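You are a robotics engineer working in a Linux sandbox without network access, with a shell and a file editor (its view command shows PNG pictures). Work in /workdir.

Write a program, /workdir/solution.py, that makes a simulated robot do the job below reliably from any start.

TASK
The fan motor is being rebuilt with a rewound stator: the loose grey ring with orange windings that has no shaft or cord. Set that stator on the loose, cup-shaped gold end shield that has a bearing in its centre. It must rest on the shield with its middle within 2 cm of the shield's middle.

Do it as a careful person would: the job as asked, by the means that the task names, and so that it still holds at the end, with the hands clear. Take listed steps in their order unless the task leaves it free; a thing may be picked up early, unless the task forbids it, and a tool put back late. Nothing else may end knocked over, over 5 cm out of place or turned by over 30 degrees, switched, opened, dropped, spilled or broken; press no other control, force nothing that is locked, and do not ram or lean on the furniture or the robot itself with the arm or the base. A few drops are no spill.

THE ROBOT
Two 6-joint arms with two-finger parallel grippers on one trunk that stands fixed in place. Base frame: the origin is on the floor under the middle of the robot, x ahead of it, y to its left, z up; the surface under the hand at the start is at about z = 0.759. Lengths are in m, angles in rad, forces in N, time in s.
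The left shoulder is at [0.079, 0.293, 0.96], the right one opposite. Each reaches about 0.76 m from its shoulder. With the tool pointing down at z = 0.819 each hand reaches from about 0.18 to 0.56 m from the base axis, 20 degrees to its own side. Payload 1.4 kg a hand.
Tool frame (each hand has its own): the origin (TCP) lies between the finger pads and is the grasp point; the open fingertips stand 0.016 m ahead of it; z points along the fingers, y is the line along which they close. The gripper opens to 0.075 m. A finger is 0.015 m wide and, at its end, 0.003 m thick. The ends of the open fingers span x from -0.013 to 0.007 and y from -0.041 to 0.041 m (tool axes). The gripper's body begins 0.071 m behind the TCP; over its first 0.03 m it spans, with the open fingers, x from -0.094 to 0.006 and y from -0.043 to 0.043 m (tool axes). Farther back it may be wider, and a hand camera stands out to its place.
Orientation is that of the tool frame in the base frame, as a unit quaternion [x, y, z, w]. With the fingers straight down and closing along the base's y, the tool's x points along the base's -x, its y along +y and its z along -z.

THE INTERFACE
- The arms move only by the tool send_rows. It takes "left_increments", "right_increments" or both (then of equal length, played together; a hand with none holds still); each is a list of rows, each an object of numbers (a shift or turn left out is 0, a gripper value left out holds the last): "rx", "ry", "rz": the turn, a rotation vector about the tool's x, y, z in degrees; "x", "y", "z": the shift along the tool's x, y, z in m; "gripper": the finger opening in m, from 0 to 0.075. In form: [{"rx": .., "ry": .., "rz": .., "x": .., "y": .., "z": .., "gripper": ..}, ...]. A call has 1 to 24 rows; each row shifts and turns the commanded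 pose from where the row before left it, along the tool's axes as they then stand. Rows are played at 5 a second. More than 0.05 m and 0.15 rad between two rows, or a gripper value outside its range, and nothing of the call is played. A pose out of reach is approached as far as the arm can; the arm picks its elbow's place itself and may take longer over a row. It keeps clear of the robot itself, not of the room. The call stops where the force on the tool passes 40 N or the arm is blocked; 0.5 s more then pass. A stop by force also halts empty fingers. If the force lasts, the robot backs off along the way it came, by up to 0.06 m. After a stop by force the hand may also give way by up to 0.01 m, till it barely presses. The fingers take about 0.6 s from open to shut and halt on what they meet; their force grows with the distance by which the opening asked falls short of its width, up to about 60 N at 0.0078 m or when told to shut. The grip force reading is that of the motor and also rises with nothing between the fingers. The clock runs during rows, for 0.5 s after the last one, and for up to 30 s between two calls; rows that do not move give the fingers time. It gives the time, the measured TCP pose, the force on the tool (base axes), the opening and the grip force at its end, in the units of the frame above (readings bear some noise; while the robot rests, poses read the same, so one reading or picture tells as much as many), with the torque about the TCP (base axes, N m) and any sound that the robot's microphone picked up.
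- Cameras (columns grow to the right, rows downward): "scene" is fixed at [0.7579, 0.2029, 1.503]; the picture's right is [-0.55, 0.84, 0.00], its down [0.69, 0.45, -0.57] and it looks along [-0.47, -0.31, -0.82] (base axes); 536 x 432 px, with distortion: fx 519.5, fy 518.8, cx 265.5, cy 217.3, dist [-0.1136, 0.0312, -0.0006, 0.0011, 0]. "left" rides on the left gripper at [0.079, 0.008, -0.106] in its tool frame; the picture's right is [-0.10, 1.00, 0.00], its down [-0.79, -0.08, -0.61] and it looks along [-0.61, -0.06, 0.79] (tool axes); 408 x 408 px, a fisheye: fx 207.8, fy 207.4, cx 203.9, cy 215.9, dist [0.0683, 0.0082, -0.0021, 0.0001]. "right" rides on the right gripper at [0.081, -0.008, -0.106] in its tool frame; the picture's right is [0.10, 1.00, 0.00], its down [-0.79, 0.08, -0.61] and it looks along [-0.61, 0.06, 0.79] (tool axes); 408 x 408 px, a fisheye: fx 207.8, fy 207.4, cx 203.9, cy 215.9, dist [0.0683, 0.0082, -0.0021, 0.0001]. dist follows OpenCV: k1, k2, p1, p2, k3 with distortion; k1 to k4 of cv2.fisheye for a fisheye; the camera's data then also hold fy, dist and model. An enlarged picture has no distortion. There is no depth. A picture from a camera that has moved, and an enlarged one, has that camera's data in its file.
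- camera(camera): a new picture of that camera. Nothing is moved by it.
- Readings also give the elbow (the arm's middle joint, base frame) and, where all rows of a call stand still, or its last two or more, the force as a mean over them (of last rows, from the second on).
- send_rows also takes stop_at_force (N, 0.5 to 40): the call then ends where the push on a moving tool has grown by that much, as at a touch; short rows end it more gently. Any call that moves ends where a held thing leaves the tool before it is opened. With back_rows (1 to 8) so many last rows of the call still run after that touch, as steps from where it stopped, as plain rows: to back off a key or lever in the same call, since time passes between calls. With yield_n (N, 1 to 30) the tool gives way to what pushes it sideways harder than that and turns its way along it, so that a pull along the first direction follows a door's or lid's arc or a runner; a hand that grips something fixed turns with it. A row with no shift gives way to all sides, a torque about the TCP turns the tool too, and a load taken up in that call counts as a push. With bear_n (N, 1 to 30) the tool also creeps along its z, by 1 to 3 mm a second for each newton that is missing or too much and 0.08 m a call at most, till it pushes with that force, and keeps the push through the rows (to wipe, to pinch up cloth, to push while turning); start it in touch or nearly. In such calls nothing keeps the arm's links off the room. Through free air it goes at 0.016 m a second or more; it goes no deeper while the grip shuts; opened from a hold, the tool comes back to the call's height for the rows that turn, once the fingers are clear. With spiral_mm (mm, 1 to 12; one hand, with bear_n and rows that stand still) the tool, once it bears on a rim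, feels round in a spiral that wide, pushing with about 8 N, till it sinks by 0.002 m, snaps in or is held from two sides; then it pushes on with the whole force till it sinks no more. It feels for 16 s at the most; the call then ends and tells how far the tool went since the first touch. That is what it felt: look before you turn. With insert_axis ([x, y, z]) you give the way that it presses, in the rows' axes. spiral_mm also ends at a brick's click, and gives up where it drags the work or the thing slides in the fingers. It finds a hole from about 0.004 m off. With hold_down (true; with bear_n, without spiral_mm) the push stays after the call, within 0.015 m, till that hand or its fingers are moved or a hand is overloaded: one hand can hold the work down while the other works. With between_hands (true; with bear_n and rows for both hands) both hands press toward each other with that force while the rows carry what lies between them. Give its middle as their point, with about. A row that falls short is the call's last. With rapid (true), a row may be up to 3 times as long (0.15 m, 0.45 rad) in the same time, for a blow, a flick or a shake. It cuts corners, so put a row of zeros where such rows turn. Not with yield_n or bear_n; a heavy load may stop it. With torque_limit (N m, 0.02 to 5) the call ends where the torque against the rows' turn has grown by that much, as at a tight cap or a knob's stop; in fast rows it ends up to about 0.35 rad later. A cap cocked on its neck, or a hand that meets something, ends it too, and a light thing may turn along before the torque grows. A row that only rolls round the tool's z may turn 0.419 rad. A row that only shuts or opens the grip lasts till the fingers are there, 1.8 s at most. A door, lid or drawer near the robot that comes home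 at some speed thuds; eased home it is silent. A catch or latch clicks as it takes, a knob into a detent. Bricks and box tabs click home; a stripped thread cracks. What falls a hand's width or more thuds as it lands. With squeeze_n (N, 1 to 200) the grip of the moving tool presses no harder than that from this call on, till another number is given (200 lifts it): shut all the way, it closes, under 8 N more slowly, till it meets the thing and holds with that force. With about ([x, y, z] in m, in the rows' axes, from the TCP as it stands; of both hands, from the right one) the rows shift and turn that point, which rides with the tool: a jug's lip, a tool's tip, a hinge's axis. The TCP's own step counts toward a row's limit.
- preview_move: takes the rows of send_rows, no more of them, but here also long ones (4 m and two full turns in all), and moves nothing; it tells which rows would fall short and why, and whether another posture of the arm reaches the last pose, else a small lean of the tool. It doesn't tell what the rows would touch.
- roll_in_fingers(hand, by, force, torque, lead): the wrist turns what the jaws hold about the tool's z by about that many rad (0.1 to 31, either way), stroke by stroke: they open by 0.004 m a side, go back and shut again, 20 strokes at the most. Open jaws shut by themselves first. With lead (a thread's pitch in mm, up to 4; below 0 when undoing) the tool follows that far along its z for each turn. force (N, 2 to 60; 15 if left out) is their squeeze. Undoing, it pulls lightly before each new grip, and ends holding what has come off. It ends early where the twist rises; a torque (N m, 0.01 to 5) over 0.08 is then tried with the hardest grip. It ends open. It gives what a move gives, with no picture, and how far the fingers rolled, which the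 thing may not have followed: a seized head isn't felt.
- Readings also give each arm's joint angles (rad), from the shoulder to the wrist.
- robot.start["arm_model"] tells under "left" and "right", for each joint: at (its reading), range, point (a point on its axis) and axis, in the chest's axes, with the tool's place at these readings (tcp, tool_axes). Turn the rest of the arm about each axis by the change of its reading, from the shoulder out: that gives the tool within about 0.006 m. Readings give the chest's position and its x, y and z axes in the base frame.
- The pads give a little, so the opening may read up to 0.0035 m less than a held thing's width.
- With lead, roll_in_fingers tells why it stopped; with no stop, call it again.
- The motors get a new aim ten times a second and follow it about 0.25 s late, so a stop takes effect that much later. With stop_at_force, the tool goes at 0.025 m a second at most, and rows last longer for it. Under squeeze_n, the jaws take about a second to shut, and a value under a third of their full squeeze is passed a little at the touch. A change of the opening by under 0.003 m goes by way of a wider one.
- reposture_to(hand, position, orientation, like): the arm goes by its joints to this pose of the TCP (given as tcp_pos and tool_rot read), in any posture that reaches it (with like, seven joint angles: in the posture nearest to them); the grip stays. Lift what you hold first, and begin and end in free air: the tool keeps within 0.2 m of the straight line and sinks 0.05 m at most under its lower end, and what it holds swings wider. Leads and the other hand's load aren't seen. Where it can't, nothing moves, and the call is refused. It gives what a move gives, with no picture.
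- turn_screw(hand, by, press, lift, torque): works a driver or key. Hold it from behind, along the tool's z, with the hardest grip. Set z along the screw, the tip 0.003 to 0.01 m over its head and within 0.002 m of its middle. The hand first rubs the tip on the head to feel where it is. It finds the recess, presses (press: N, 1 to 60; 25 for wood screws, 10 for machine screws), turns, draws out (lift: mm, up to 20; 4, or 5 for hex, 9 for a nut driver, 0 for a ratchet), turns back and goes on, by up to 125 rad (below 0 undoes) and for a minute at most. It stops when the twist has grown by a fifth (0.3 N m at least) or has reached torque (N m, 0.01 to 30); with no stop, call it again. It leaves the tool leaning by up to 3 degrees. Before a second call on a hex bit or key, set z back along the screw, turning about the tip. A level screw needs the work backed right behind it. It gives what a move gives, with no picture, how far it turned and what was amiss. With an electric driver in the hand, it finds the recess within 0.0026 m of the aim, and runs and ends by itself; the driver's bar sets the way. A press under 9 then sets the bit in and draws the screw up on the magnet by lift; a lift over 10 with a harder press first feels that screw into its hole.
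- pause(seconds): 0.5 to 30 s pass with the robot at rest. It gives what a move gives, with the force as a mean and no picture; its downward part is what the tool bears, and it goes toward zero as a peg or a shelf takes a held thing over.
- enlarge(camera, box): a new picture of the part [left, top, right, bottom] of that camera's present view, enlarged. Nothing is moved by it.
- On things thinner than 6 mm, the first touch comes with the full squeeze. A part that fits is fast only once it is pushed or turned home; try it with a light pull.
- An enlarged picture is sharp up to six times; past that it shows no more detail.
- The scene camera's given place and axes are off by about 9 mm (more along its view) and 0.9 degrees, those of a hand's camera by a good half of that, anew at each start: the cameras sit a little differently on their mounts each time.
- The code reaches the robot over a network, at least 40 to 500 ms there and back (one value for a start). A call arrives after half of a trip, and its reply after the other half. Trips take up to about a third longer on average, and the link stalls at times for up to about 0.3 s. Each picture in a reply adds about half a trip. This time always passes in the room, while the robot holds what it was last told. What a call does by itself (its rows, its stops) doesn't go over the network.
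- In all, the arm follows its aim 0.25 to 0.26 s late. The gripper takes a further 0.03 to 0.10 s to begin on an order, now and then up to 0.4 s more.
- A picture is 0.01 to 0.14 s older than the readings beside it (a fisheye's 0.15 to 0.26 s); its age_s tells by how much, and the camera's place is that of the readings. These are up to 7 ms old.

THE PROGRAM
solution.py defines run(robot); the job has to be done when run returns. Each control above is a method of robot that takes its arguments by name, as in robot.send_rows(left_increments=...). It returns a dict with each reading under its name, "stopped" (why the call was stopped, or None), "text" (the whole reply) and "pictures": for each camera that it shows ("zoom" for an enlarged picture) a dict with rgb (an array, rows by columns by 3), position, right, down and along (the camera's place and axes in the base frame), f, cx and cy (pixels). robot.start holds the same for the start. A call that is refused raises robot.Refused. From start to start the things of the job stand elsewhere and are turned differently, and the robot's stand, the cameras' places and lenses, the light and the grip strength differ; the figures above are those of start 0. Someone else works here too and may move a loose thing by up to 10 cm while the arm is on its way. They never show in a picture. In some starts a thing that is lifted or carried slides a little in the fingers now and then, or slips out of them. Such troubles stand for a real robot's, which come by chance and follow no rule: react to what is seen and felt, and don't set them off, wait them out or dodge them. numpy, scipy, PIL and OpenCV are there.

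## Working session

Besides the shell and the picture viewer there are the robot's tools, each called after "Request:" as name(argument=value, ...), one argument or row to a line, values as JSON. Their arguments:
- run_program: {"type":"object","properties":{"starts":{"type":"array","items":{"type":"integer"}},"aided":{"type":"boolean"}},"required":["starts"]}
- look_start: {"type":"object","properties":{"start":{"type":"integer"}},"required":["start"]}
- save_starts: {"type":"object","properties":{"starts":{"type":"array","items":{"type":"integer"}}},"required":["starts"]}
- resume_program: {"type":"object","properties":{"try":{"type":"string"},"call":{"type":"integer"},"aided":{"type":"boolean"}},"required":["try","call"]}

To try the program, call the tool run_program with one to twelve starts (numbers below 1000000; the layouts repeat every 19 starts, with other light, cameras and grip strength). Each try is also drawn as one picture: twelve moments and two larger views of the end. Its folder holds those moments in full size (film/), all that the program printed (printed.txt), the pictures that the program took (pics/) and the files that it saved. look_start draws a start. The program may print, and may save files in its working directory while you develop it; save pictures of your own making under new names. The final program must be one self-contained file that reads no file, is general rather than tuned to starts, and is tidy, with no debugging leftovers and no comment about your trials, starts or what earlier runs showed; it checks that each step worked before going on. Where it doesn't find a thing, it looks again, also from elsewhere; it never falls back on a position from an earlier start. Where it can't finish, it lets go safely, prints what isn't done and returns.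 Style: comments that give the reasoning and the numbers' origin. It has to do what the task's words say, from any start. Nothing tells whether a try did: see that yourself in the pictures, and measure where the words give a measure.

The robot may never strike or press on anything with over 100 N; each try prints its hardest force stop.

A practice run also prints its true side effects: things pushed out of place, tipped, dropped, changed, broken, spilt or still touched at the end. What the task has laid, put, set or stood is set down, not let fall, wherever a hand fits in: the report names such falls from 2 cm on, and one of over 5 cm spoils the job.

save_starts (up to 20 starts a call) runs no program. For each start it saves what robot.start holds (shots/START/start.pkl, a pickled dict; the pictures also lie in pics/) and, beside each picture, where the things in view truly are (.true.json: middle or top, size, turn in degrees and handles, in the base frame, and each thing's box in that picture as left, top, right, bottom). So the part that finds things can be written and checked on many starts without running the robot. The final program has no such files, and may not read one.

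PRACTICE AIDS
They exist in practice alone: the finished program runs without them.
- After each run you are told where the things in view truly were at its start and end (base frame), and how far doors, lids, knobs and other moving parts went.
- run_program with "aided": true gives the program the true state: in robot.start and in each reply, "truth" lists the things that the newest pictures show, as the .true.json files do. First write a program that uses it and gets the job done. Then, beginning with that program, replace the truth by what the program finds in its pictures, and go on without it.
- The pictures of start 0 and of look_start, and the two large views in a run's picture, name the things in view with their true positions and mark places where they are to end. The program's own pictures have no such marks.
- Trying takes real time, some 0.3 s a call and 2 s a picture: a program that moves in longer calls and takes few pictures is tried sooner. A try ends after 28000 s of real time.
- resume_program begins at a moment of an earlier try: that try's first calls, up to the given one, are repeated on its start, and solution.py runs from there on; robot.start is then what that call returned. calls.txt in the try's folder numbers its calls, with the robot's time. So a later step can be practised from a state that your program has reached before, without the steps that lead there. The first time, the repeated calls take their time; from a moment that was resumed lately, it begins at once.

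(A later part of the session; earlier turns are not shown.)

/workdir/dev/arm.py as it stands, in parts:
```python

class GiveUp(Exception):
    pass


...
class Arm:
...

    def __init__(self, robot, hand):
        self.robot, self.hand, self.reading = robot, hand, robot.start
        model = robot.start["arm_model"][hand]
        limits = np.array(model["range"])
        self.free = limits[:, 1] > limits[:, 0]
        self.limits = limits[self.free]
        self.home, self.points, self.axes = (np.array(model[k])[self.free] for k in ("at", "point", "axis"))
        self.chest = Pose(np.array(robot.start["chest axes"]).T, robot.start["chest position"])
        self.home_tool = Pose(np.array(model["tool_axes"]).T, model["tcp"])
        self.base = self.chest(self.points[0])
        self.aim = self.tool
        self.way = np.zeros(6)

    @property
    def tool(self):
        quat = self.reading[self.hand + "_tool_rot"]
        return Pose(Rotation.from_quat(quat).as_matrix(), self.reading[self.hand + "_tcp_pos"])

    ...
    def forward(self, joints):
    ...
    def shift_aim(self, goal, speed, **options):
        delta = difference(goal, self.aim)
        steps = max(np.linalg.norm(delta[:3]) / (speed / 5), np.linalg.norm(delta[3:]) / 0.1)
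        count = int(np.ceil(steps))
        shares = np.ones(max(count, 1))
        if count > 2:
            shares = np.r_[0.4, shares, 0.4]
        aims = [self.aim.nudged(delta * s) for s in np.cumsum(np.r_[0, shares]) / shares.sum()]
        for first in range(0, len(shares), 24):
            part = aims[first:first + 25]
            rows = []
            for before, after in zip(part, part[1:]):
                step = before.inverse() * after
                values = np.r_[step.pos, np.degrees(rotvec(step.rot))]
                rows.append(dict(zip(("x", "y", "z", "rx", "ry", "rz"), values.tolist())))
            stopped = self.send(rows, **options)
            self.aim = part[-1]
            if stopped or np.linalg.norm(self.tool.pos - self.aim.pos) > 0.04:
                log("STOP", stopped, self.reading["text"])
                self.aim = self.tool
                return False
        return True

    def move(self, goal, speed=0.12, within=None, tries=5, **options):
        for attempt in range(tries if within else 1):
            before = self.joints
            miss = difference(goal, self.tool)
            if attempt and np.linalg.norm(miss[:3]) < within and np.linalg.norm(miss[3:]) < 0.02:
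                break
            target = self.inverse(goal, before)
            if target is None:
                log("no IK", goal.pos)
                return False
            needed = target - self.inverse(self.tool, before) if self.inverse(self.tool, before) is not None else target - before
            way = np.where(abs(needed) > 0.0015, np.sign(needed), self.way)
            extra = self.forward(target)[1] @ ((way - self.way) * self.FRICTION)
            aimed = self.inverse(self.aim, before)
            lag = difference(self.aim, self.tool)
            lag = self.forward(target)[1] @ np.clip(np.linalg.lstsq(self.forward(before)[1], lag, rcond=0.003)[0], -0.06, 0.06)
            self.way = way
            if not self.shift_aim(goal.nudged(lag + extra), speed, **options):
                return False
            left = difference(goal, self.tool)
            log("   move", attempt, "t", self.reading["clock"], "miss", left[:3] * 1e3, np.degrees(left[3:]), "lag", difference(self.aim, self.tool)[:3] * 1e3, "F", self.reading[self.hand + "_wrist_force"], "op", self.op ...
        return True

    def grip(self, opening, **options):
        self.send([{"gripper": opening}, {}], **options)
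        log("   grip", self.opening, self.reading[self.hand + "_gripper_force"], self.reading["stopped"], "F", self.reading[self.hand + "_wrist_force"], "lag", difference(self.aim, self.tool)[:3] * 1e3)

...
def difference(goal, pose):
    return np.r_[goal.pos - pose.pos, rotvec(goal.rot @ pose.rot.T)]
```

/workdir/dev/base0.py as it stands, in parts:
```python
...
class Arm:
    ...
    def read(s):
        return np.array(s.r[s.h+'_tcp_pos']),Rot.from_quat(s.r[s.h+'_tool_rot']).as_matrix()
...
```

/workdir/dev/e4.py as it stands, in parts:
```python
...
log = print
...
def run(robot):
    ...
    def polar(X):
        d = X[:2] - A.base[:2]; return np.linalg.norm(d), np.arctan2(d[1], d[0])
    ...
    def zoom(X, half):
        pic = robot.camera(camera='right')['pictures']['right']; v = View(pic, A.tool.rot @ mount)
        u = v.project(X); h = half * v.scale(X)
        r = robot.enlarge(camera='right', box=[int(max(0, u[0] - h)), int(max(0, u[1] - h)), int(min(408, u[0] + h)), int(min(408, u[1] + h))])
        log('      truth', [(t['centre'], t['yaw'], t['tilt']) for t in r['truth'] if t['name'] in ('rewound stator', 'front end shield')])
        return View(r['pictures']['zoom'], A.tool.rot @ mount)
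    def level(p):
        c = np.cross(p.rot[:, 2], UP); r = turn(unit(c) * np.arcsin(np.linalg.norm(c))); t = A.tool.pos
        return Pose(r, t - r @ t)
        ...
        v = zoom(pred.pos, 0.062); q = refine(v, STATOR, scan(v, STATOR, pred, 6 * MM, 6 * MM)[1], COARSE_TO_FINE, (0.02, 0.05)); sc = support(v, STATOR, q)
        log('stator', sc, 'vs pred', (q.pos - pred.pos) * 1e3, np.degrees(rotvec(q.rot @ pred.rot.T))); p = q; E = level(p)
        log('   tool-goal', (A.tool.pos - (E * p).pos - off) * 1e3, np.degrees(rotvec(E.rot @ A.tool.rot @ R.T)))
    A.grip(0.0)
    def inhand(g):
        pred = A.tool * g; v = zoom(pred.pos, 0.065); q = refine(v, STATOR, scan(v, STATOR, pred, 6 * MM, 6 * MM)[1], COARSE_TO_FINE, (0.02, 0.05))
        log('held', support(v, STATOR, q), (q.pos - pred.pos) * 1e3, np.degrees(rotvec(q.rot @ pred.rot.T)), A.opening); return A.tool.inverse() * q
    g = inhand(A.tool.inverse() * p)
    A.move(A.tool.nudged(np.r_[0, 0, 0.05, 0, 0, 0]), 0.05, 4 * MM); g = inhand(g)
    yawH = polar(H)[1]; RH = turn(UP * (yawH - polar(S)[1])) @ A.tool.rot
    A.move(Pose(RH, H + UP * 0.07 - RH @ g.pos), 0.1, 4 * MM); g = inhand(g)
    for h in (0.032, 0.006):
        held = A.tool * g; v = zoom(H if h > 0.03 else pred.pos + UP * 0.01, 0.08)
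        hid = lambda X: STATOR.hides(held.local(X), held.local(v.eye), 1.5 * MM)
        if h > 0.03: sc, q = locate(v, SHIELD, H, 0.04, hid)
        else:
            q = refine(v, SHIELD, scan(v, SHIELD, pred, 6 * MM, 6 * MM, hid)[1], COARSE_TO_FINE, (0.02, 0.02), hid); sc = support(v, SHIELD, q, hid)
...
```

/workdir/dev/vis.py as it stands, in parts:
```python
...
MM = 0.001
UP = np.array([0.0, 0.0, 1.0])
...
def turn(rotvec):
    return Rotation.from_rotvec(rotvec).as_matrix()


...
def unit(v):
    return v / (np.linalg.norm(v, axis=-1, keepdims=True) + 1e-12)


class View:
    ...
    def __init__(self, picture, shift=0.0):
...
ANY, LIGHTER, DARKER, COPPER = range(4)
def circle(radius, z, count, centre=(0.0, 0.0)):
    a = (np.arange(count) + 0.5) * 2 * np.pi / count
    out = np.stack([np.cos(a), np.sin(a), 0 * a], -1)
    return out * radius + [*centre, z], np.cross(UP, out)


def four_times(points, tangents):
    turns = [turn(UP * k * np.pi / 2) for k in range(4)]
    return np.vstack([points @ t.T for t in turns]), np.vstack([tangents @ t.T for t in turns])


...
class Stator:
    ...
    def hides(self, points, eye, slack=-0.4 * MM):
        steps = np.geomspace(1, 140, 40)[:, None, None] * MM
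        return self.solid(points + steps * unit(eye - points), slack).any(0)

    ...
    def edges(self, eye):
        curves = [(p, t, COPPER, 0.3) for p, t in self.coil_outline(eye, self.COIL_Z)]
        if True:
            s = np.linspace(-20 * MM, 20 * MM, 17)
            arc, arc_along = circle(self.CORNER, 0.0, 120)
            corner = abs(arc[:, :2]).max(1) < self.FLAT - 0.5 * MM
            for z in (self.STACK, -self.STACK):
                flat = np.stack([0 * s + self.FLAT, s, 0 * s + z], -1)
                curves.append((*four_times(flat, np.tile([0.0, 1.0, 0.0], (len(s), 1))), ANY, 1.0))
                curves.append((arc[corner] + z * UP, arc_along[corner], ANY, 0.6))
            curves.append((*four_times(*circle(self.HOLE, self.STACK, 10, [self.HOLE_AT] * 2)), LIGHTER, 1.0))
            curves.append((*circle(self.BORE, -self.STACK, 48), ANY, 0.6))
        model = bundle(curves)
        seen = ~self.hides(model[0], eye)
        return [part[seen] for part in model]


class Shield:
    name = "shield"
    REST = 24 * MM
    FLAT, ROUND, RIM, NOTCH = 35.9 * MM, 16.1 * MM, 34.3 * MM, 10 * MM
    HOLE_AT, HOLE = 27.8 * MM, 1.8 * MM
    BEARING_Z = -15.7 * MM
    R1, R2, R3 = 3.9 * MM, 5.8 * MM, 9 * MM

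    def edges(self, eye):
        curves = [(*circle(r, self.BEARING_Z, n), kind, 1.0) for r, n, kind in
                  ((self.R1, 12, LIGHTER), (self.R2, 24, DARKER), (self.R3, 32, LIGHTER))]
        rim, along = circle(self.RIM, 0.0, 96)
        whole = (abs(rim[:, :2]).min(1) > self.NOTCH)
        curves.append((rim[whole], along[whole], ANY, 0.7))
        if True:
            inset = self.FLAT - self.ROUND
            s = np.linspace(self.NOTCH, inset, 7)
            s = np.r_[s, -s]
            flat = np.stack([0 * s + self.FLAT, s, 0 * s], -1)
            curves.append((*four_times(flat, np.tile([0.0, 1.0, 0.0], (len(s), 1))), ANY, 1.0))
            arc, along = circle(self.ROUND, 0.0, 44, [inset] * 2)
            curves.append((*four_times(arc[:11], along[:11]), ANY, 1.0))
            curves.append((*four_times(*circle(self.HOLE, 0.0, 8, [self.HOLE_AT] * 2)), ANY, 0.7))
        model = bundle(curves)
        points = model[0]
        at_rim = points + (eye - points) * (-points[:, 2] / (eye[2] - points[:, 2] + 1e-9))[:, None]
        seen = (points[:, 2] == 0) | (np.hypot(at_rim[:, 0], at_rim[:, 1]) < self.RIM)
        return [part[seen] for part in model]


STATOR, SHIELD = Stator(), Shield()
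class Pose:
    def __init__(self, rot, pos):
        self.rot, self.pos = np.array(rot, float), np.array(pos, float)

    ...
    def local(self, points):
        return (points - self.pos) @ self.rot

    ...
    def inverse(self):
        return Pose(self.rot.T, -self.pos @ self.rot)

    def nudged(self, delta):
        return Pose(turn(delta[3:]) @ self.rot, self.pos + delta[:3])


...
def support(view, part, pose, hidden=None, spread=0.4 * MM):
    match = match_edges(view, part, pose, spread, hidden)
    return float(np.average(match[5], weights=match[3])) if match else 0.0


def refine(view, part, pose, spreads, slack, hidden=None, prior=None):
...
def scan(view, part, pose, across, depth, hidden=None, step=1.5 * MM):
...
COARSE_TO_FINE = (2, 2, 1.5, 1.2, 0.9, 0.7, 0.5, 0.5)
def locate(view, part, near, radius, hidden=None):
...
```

View /workdir/dev/a.png

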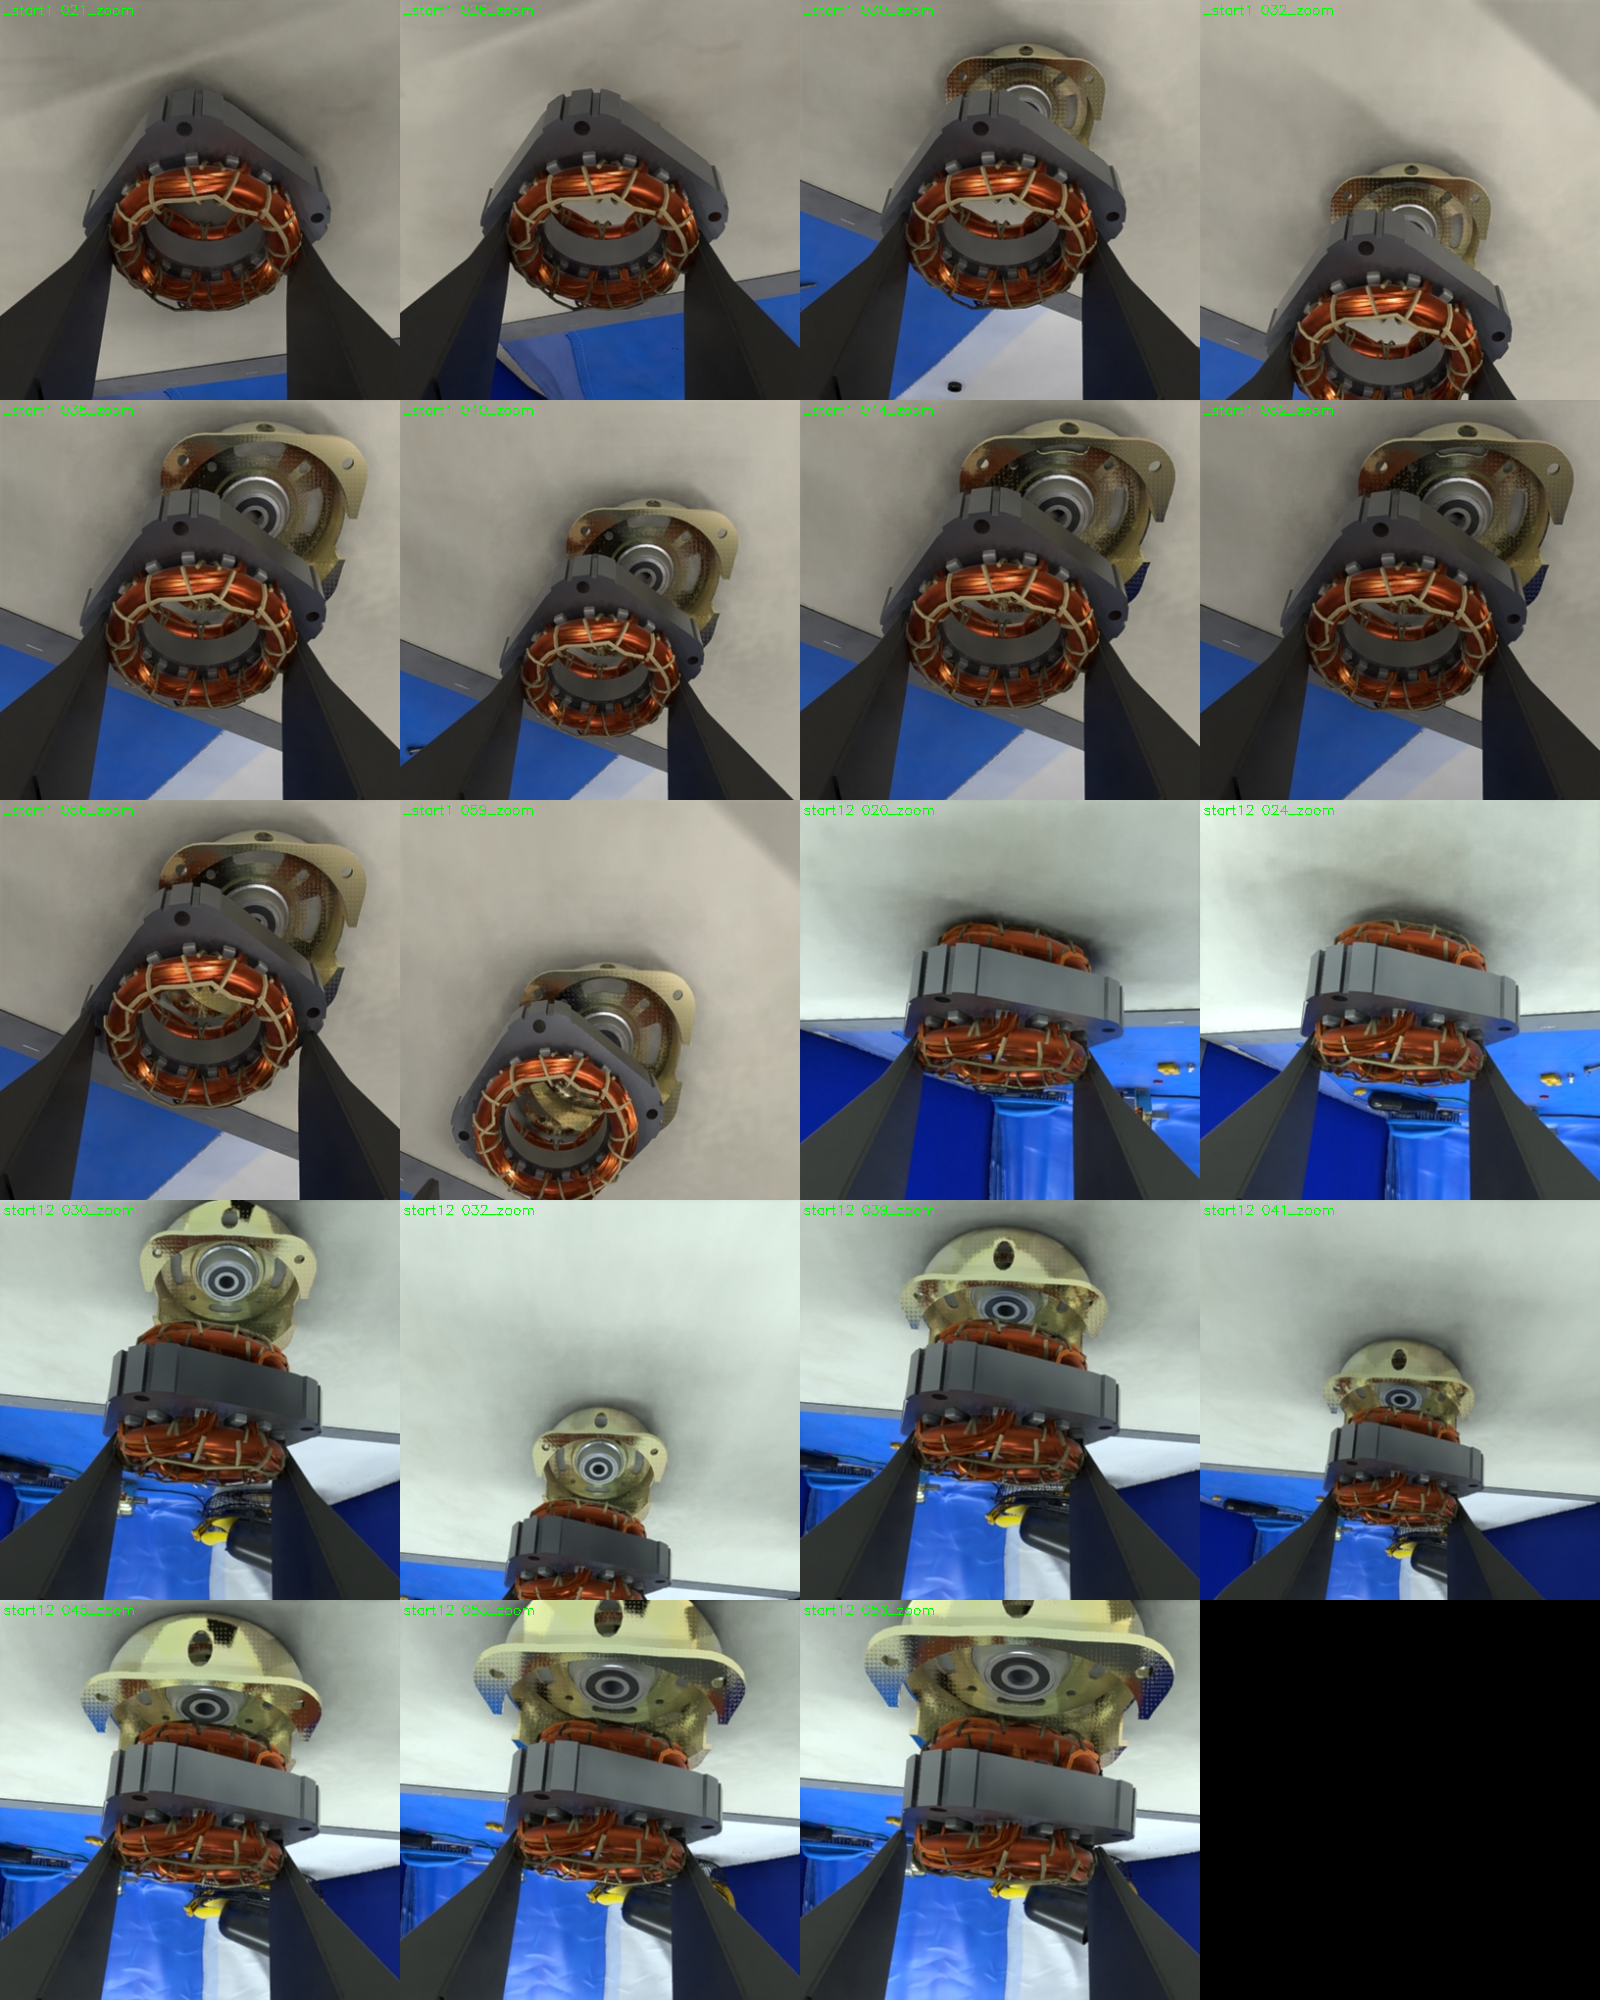

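```bash
cd /workdir; python3 - <<'E'
s=open('dev/arm.py').read()
a=s.index("    def move(self"); b=s.index("    def grip(")
s=s[:a]+'''    def sag(self, joints, load):
        return load * self.GIVE * self.forward(joints)[1][2]

    def move(self, goal, speed=0.12, within=None, tries=5, load=None, **options):
        load = self.load if load is None else load
        for attempt in range(tries if within else 1):
            miss = difference(goal, self.tool)
            if attempt and np.linalg.norm(miss[:3]) < within and np.linalg.norm(miss[3:]) < 0.02:
                break
            now, aimed, target = (self.inverse(pose, self.joints) for pose in (self.tool, self.aim, goal))
            if now is None or aimed is None or target is None:
                log("no IK", goal.pos)
                return False
            rest = aimed - now - self.sag(now, self.load) - self.way * self.FRICTION
            self.way = np.where(abs(target - now) > 0.0015, np.sign(target - now), self.way)
            self.load = load
            aim = self.forward(target + self.sag(target, load) + self.way * self.FRICTION + rest)[0]
            if not self.shift_aim(aim, speed, **options):
                return False
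            left = difference(goal, self.tool)
            q = self.inverse(self.tool, self.joints)
            REC.append(dict(lag=self.inverse(self.aim, self.joints) - q, way=self.way, dq=q - now, want=target - now, load=load, jz=self.forward(q)[1][2], q=q))
            log("   move", attempt, "t", self.reading["clock"], "miss", left[:3] * 1e3, np.degrees(left[3:]), "lag", REC[-1]['lag'] * 1e3, "Fz", self.reading[self.hand + "_wrist_force"][2])
        return True

'''+s[b:]
s=s.replace("        self.way = np.zeros(6)\n","        self.way = np.zeros(6)\n        self.load = 0.0\n").replace("\n    def __init__(self, robot, hand)","    GIVE = 4.0 / np.array([80, 80, 80, 10, 10, 10])\n\n    def __init__(self, robot, hand)")
s=s.replace('> 0.04:\n                log("STOP", stopped, self.reading["text"])','> 0.08:\n                log("STOP", stopped)')
s=s.replace("class GiveUp","REC = []\nclass GiveUp")
open('dev/arm.py','w').write(s)

s=open('dev/vis.py').read()
s=s.replace('''            curves.append((*four_times(flat, np.tile([0.0, 1.0, 0.0], (len(s), 1))), ANY, 1.0))
            arc, along = circle(self.ROUND, 0.0, 44, [inset] * 2)
            curves.append((*four_times(arc[:11], along[:11]), ANY, 1.0))
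''','''            arc, along = circle(self.ROUND, 0.0, 44, [inset] * 2)
            outline, along = four_times(np.vstack([flat, arc[:11]]),
                                        np.vstack([np.tile([0.0, 1.0, 0.0], (len(s), 1)), along[:11]]))
            curves.append((outline, along, ANY, 1.0))
            near = (np.cross(along, UP) * unit(eye - outline)).sum(1) > 0.3
            curves.append((outline[near] - self.SHEET * UP, along[near], ANY, 0.7))
''').replace("seen = (points[:, 2] == 0) |","seen = (points[:, 2] > self.BEARING_Z) |").replace("    BEARING_Z =","    SHEET = 1.5 * MM\n    BEARING_Z =")
open('dev/vis.py','w').write(s)

s=open('dev/e4.py').read()
a=s.index("    A.move(A.tool.nudged(np.r_[0, 0, 0.05")
s=s[:a]+'''    A.move(A.tool.nudged(np.r_[0, 0, 0.04, 0, 0, 0]), 0.04, 4 * MM, load=1.0); g = inhand(g)
    yawH = polar(H)[1]; RH = turn(UP * (yawH - polar(S)[1])) @ A.tool.rot
    A.move(Pose(RH, H + UP * 0.04 + 0.08 * unit(S - H) - RH @ g.pos), 0.1, 4 * MM); g = inhand(g)
    for k, h in enumerate((0.032, 0.027, 0.012)):
        held = A.tool * g; v = zoom(H if k == 0 else pred.pos + UP * 0.015, 0.07)
        hid = lambda X: STATOR.hides(held.local(X), held.local(v.eye), 1.5 * MM)
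        if k == 0: sc, q = locate(v, SHIELD, H, 0.04, hid)
        else:
            held = refine(v, STATOR, held, COARSE_TO_FINE[3:], (0.005, 0.02)); g = A.tool.inverse() * held
            q = refine(v, SHIELD, scan(v, SHIELD, pred, 6 * MM, 6 * MM, hid)[1], COARSE_TO_FINE, (0.02, 0.02), hid); sc = support(v, SHIELD, q, hid)
        E = level(q); Q = E * q; log('shield', sc, (Q.pos - H) * 1e3, np.degrees(q.rot[:2, 2]), 'stator on it', (E(held.pos) - Q.pos) * 1e3, np.degrees((E * held).rot[:2, 2]))
        c = np.cross((E * held).rot[:, 2], UP); fix = turn(c)
        rot = E.rot.T @ fix @ E.rot @ A.tool.rot
        A.move(Pose(rot, Q.pos + UP * h - E.rot @ rot @ g.pos), 0.04 if k == 0 else 0.015, 0.8 * MM if k < 2 else None)
        pred = Pose(E.rot.T, A.tool.pos - E.rot.T @ A.tool.pos) * Q
    g = inhand(g)
    A.move(A.tool.nudged(np.r_[0, 0, -0.006, 0, 0, 0]), 0.015)
    g = inhand(g)
    A.way *= 0; A.load = 0; A.shift_aim(A.tool.nudged(np.r_[0, 0, -0.003, 0, 0, 0]), 0.02); log('rest', difference(A.aim, A.tool)[:3] * 1e3)
    g = inhand(g)
    A.grip(0.075); inhand(g)
    A.move(A.tool.nudged(np.r_[0, 0, 0.08, 0, 0, 0]), 0.05)
    zoom(H, 0.07)
    pickle.dump(REC, open('rec.pkl', 'wb'))
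'''
open('dev/e4.py','w').write(s)
E
cat dev/vis.py dev/arm.py dev/e4.py > solution.py
```

```text
(no output)
```

Request:
run_program(
  starts=[1,12],
  aided=true,
)

```text
start 1: the program ran to its end; ended at 54 s after 48 calls; force stops 0; side effects: none; picture: runs/009_start1/film.png
truly, at the start (base frame, m): rewound stator middle [0.268, -0.387, 0.782], turned 124.0 degrees; front end shield middle [0.309, -0.171, 0.771], turned -149.0 degrees; long self-tapping screw middle [0.529, -0.241, 0.763], turned -154.0 degrees; plain yoke clamp middle [0.568, -0.271, 0.763], turned 22.0 degrees; motor screw middle [0.569, -0.253, 0.763], turned 93.0 degrees; lead ends middle [0.664, -0.418, 0.761], turned -90.0 degrees; worn bearing middle [0.627, -0.058, 0.763], turned -90.0 degrees; left front guard clip middle [0.648, 0.042, 0.838], turned to 90.0 degrees (shut 0.0, open 90.0); cross-head screwdriver middle [0.705, -0.422, 0.771], turned 43.0 degrees; green motor lead middle [0.716, -0.354, 0.768]
truly, at the end (base frame, m): rewound stator middle [0.309, -0.178, 0.803], turned 168.0 degrees; front end shield middle [0.309, -0.171, 0.771], turned -150.0 degrees; long self-tapping screw middle [0.529, -0.241, 0.763], turned -154.0 degrees; motor screw middle [0.569, -0.253, 0.763], turned 93.0 degrees; plain yoke clamp middle [0.568, -0.271, 0.763], turned 22.0 degrees; worn bearing middle [0.627, -0.058, 0.763], turned -90.0 degrees; left front guard clip middle [0.648, 0.042, 0.838], turned to 90.0 degrees (shut 0.0, open 90.0); motor cover middle [0.714, -0.014, 0.865], turned -3.0 degrees
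truly, parts that move: left front guard clip turns from 0 (shut) to 90 (open) degrees: 90 at the start, 90 to 90 on the way, 90 at the end
   move 0 t 23.0 miss [-1.2 -1.3 -2.1] [-0.6  0.8  0.4] lag [  3.2   0.9 -16.2  -6.   -1.8  -8.4] Fz -4.2
      truth [([0.29, -0.254, 0.818], 169.0, 2), ([0.309, -0.171, 0.771], -149.0, 0)]
held 0.2813602389038885 [3.1 9.  0.1] [-0.5  0.4 -0.4] 0.0628
      truth [([0.29, -0.254, 0.818], 169.0, 2), ([0.309, -0.171, 0.771], -149.0, 0)]
shield 0.420447944176773 [3.1 3.4 3. ] [2.  0.4] stator on it [-12.7 -71.3  39.3] [-4.9 -1.1]
   move 0 t 28.3 miss [1.4 1.7 1. ] [ 0.4 -0.3 -0.2] lag [  4.   -3.  -17.6   9.4   2.1   5.5] Fz -2.7
   move 1 t 29.6 miss [-2.  -1.4 -0.9] [-0.1  0.4 -0.4] lag [  1.7 -19.4 -13.4   2.   -6.5   9.6] Fz -7.1
   move 2 t 31.0 miss [1.4 0.8 0.6] [-0.  -0.3  0.5] lag [ -1.8 -19.   -4.7  11.6  -4.8   3.7] Fz -5.5
   move 3 t 32.0 miss [ 0.6 -0.3 -1. ] [ 0.1 -0.1 -0.3] lag [  1.8 -17.8 -13.8   4.3   3.1  -2.4] Fz -7.5
   move 4 t 33.2 miss [-2.7 -0.2 -0.7] [-0.2  0.5  0.2] lag [ -1.  -17.1   0.5   0.7   2.5   5.4] Fz -4.4
      truth [([0.305, -0.184, 0.813], 169.0, 2), ([0.309, -0.171, 0.771], -149.0, 0)]
shield 0.3150423287624812 [5.  7.1 0.2] [1.7 0.6] stator on it [ 1.9 -2.5 33.8] [-0.  -0.2]
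   move 0 t 36.5 miss [0.  0.3 0.7] [ 0.2  0.1 -0. ] lag [ 3.1 -2.5 -1.   3.8 -2.   5. ] Fz -0.2
      truth [([0.304, -0.184, 0.806], 169.0, 2), ([0.309, -0.171, 0.771], -149.0, 0)]
shield 0.3662449976635455 [ 4.6 10.  -4.4] [1.7 0.2] stator on it [ 0.7 -3.1 30.3] [0.1 1. ]
   move 0 t 40.3 miss [ -0.5   1.8 -17.1] [1.1 0.  0.1] lag [ -0.7  34.9  37.2 -80.4 -29.1   3.1] Fz 14.6
      truth [([0.304, -0.184, 0.806], 169.0, 2), ([0.309, -0.171, 0.771], -149.0, 0)]
held 0.29730829609489323 [10.3 -0.9 -4.6] [-0.7 -0.7  0.1] 0.0628
   move 0 t 42.6 miss [-0.3 -0.3 -5.2] [-0.2  0.2 -0. ] lag [ -0.6  49.6  44.5 -97.5 -28.    3.6] Fz 19.1
      truth [([0.304, -0.183, 0.806], 169.0, 2), ([0.309, -0.171, 0.771], -150.0, 0)]
held 0.29296699812388666 [ 3.8  5.1 -6.9] [1.3 0.5 0.5] 0.0628
rest [-0.2  0.5 -4.4]
      truth [([0.305, -0.183, 0.806], 169.0, 2), ([0.309, -0.171, 0.771], -150.0, 0)]
held 0.2944778849647492 [ 3.5  2.3 -3.4] [-1.1 -0.3 -0. ] 0.0628
   grip 0.075 0.0 None F [0.1, 0.5, 2.5] lag [-2.9 -0.4 -3.6]
      truth [([0.309, -0.178, 0.803], 168.0, 18), ([0.309, -0.171, 0.771], -150.0, 0)]
held 0.28428652296275586 [-3.3  3.1 -4.9] [ 1.1 -0.1  1.4] 0.075
   move 0 t 52.8 miss [1.2 1.1 5.3] [ 0.3 -0.9  0. ] lag [  3.1 -14.5  -5.2   5.7  -2.5   2.9] Fz -3.8
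      truth [([0.309, -0.178, 0.803], 168.0, 18), ([0.309, -0.171, 0.771], -150.0, 0)]

start 12: the program ran to its end; ended at 62 s after 56 calls; force stops 0; side effects: none; picture: runs/009_start12/film.png
truly, at the start (base frame, m): rewound stator middle [0.62, -0.037, 0.782], turned 9.0 degrees; front end shield middle [0.39, 0.035, 0.771], turned 50.0 degrees; left front guard clip middle [0.534, 0.453, 0.838], turned to 90.0 degrees (shut 0.0, open 90.0); worn bearing middle [0.59, 0.367, 0.763], turned -45.0 degrees; motor screw middle [0.687, 0.188, 0.763], turned 138.0 degrees; plain yoke clamp middle [0.699, 0.175, 0.763], turned 67.0 degrees
truly, at the end (base frame, m): rewound stator middle [0.399, 0.045, 0.806], turned 29.0 degrees; front end shield middle [0.39, 0.035, 0.771], turned 50.0 degrees; motor screw middle [0.687, 0.188, 0.763], turned 138.0 degrees; plain yoke clamp middle [0.699, 0.175, 0.763], turned 67.0 degrees; worn bearing middle [0.59, 0.367, 0.763], turned -45.0 degrees; left front guard clip middle [0.534, 0.453, 0.838], turned to 90.0 degrees (shut 0.0, open 90.0)
truly, parts that move: left front guard clip turns from 0 (shut) to 90 (open) degrees: 90 at the start, 90 to 90 on the way, 90 at the end; rotor shaft turns from 0 (shut) to 360 (open) degrees: 0 at the start, 0 to 0 on the way, 0 at the end; meter switch turns from 0 (shut) to 90 (open) degrees: 0 at the start, 0 to 0 on the way, 0 at the end
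tator on it [ 74.3 -32.2  34.9] [-0.3 -0.3]
   move 0 t 33.2 miss [-1.2 -1.3  0.7] [-0.3  0.4 -0. ] lag [  0.6 -40.7  -4.5 -47.8  -2.7   3.7] Fz -5.1
   move 1 t 34.2 miss [ 1.2  0.7 -0.4] [ 0.  -0.2 -0.2] lag [  1.3 -36.4 -19.4 -41.1   2.4   5.7] Fz -5.3
   move 2 t 35.2 miss [-0.3 -0.2 -1.1] [-0.2  0.2  0. ] lag [  1.7 -17.4 -22.  -46.9   3.3   5.3] Fz -2.7
   move 3 t 36.2 miss [-0.2  0.2 -1.2] [-0.1  0.1  0.1] lag [  2.1 -13.9 -23.5 -36.    2.2   3.6] Fz -3.2
   move 4 t 37.2 miss [ 0.2  0.5 -0.6] [ 0.2 -0.2 -0. ] lag [  2.6 -12.5 -20.  -45.1   2.8  -3.7] Fz -2.3
      truth [([0.39, 0.032, 0.815], 29.0, 1), ([0.39, 0.035, 0.771], 50.0, 0)]
shield 0.6101135881930175 [-0.5 10.5  9.2] [-3.1  0.1] stator on it [ 0.7 -2.6 32. ] [0.2 0.6]
   move 0 t 39.9 miss [-2.  -0.1 -2.2] [0.2 0.2 0. ] lag [  4.4 -12.6   2.9 -67.    0.4   8.3] Fz -3.1
   move 1 t 41.0 miss [ 0.1 -0.3  0.9] [-0.   0.   0.1] lag [  3.3 -15.1   2.1 -63.2  -9.5   6.5] Fz -1.0
   move 2 t 42.8 miss [2.1 0.3 2.6] [-0.1 -0.2 -0.2] lag [  1.9 -32.7  -6.7 -44.9  -5.1  -2.2] Fz -4.6
   move 3 t 44.8 miss [0.9 1.  1.5] [ 0.3 -0.3  0. ] lag [  1.9 -34.3 -19.5 -49.3   3.   -2.9] Fz -6.0
   move 4 t 46.0 miss [-2.2 -0.8 -1.5] [-0.1  0.3  0.2] lag [  2.7 -36.4 -12.  -61.3  -1.   -2.9] Fz -4.4
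      truth [([0.391, 0.036, 0.811], 29.0, 0), ([0.39, 0.035, 0.771], 50.0, 0)]
shield 0.5814310517075505 [ 0.3 10.5  9.7] [-3.1 -0. ] stator on it [ 1.4  1.1 27.9] [-0.1  0. ]
   move 0 t 50.1 miss [-3.1 -4.3 -9.6] [-1.6  1.4 -0.1] lag [  1.4  -3.   -4.8 -36.3  -1.2  -3. ] Fz 0.9
      truth [([0.395, 0.04, 0.806], 29.0, 2), ([0.39, 0.035, 0.771], 50.0, 0)]
held 0.5977094566212774 [-0.1 -0.  -0.1] [-0.2  0.  -0.3] 0.0613
   move 0 t 52.8 miss [-1.6 -3.1 -5.8] [-0.8  0.6 -0.1] lag [ -0.2   5.1  -0.9 -30.8  -0.7  -3.7] Fz 1.2
      truth [([0.397, 0.043, 0.806], 29.0, 3), ([0.39, 0.035, 0.771], 50.0, 0)]
held 0.6098744120161778 [0.6 0.  0.4] [ 0.2 -0.2 -0.1] 0.0613
rest [-0.2 -0.1 -2.7]
      truth [([0.398, 0.044, 0.806], 29.0, 3), ([0.39, 0.035, 0.771], 50.0, 0)]
held 0.6126881969041076 [-0.3  0.4 -0.1] [ 0.  -0.1 -0.1] 0.0613
   grip 0.075 0.0 None F [-0.9, -1.8, 2.5] lag [-0.7 -0.7 -3.3]
      truth [([0.399, 0.045, 0.806], 29.0, 0), ([0.39, 0.035, 0.771], 50.0, 0)]
held 0.5987758479414089 [ 0.2  0.5 -0.7] [-2.2  2.1 -0.2] 0.075
   move 0 t 60.8 miss [0.1 0.9 7.5] [ 0.4 -0.3  0.1] lag [  1.4 -15.  -11.6  13.5   0.7   0.9] Fz -2.3
      truth [([0.399, 0.045, 0.806], 29.0, 0), ([0.39, 0.035, 0.771], 50.0, 0)]
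```

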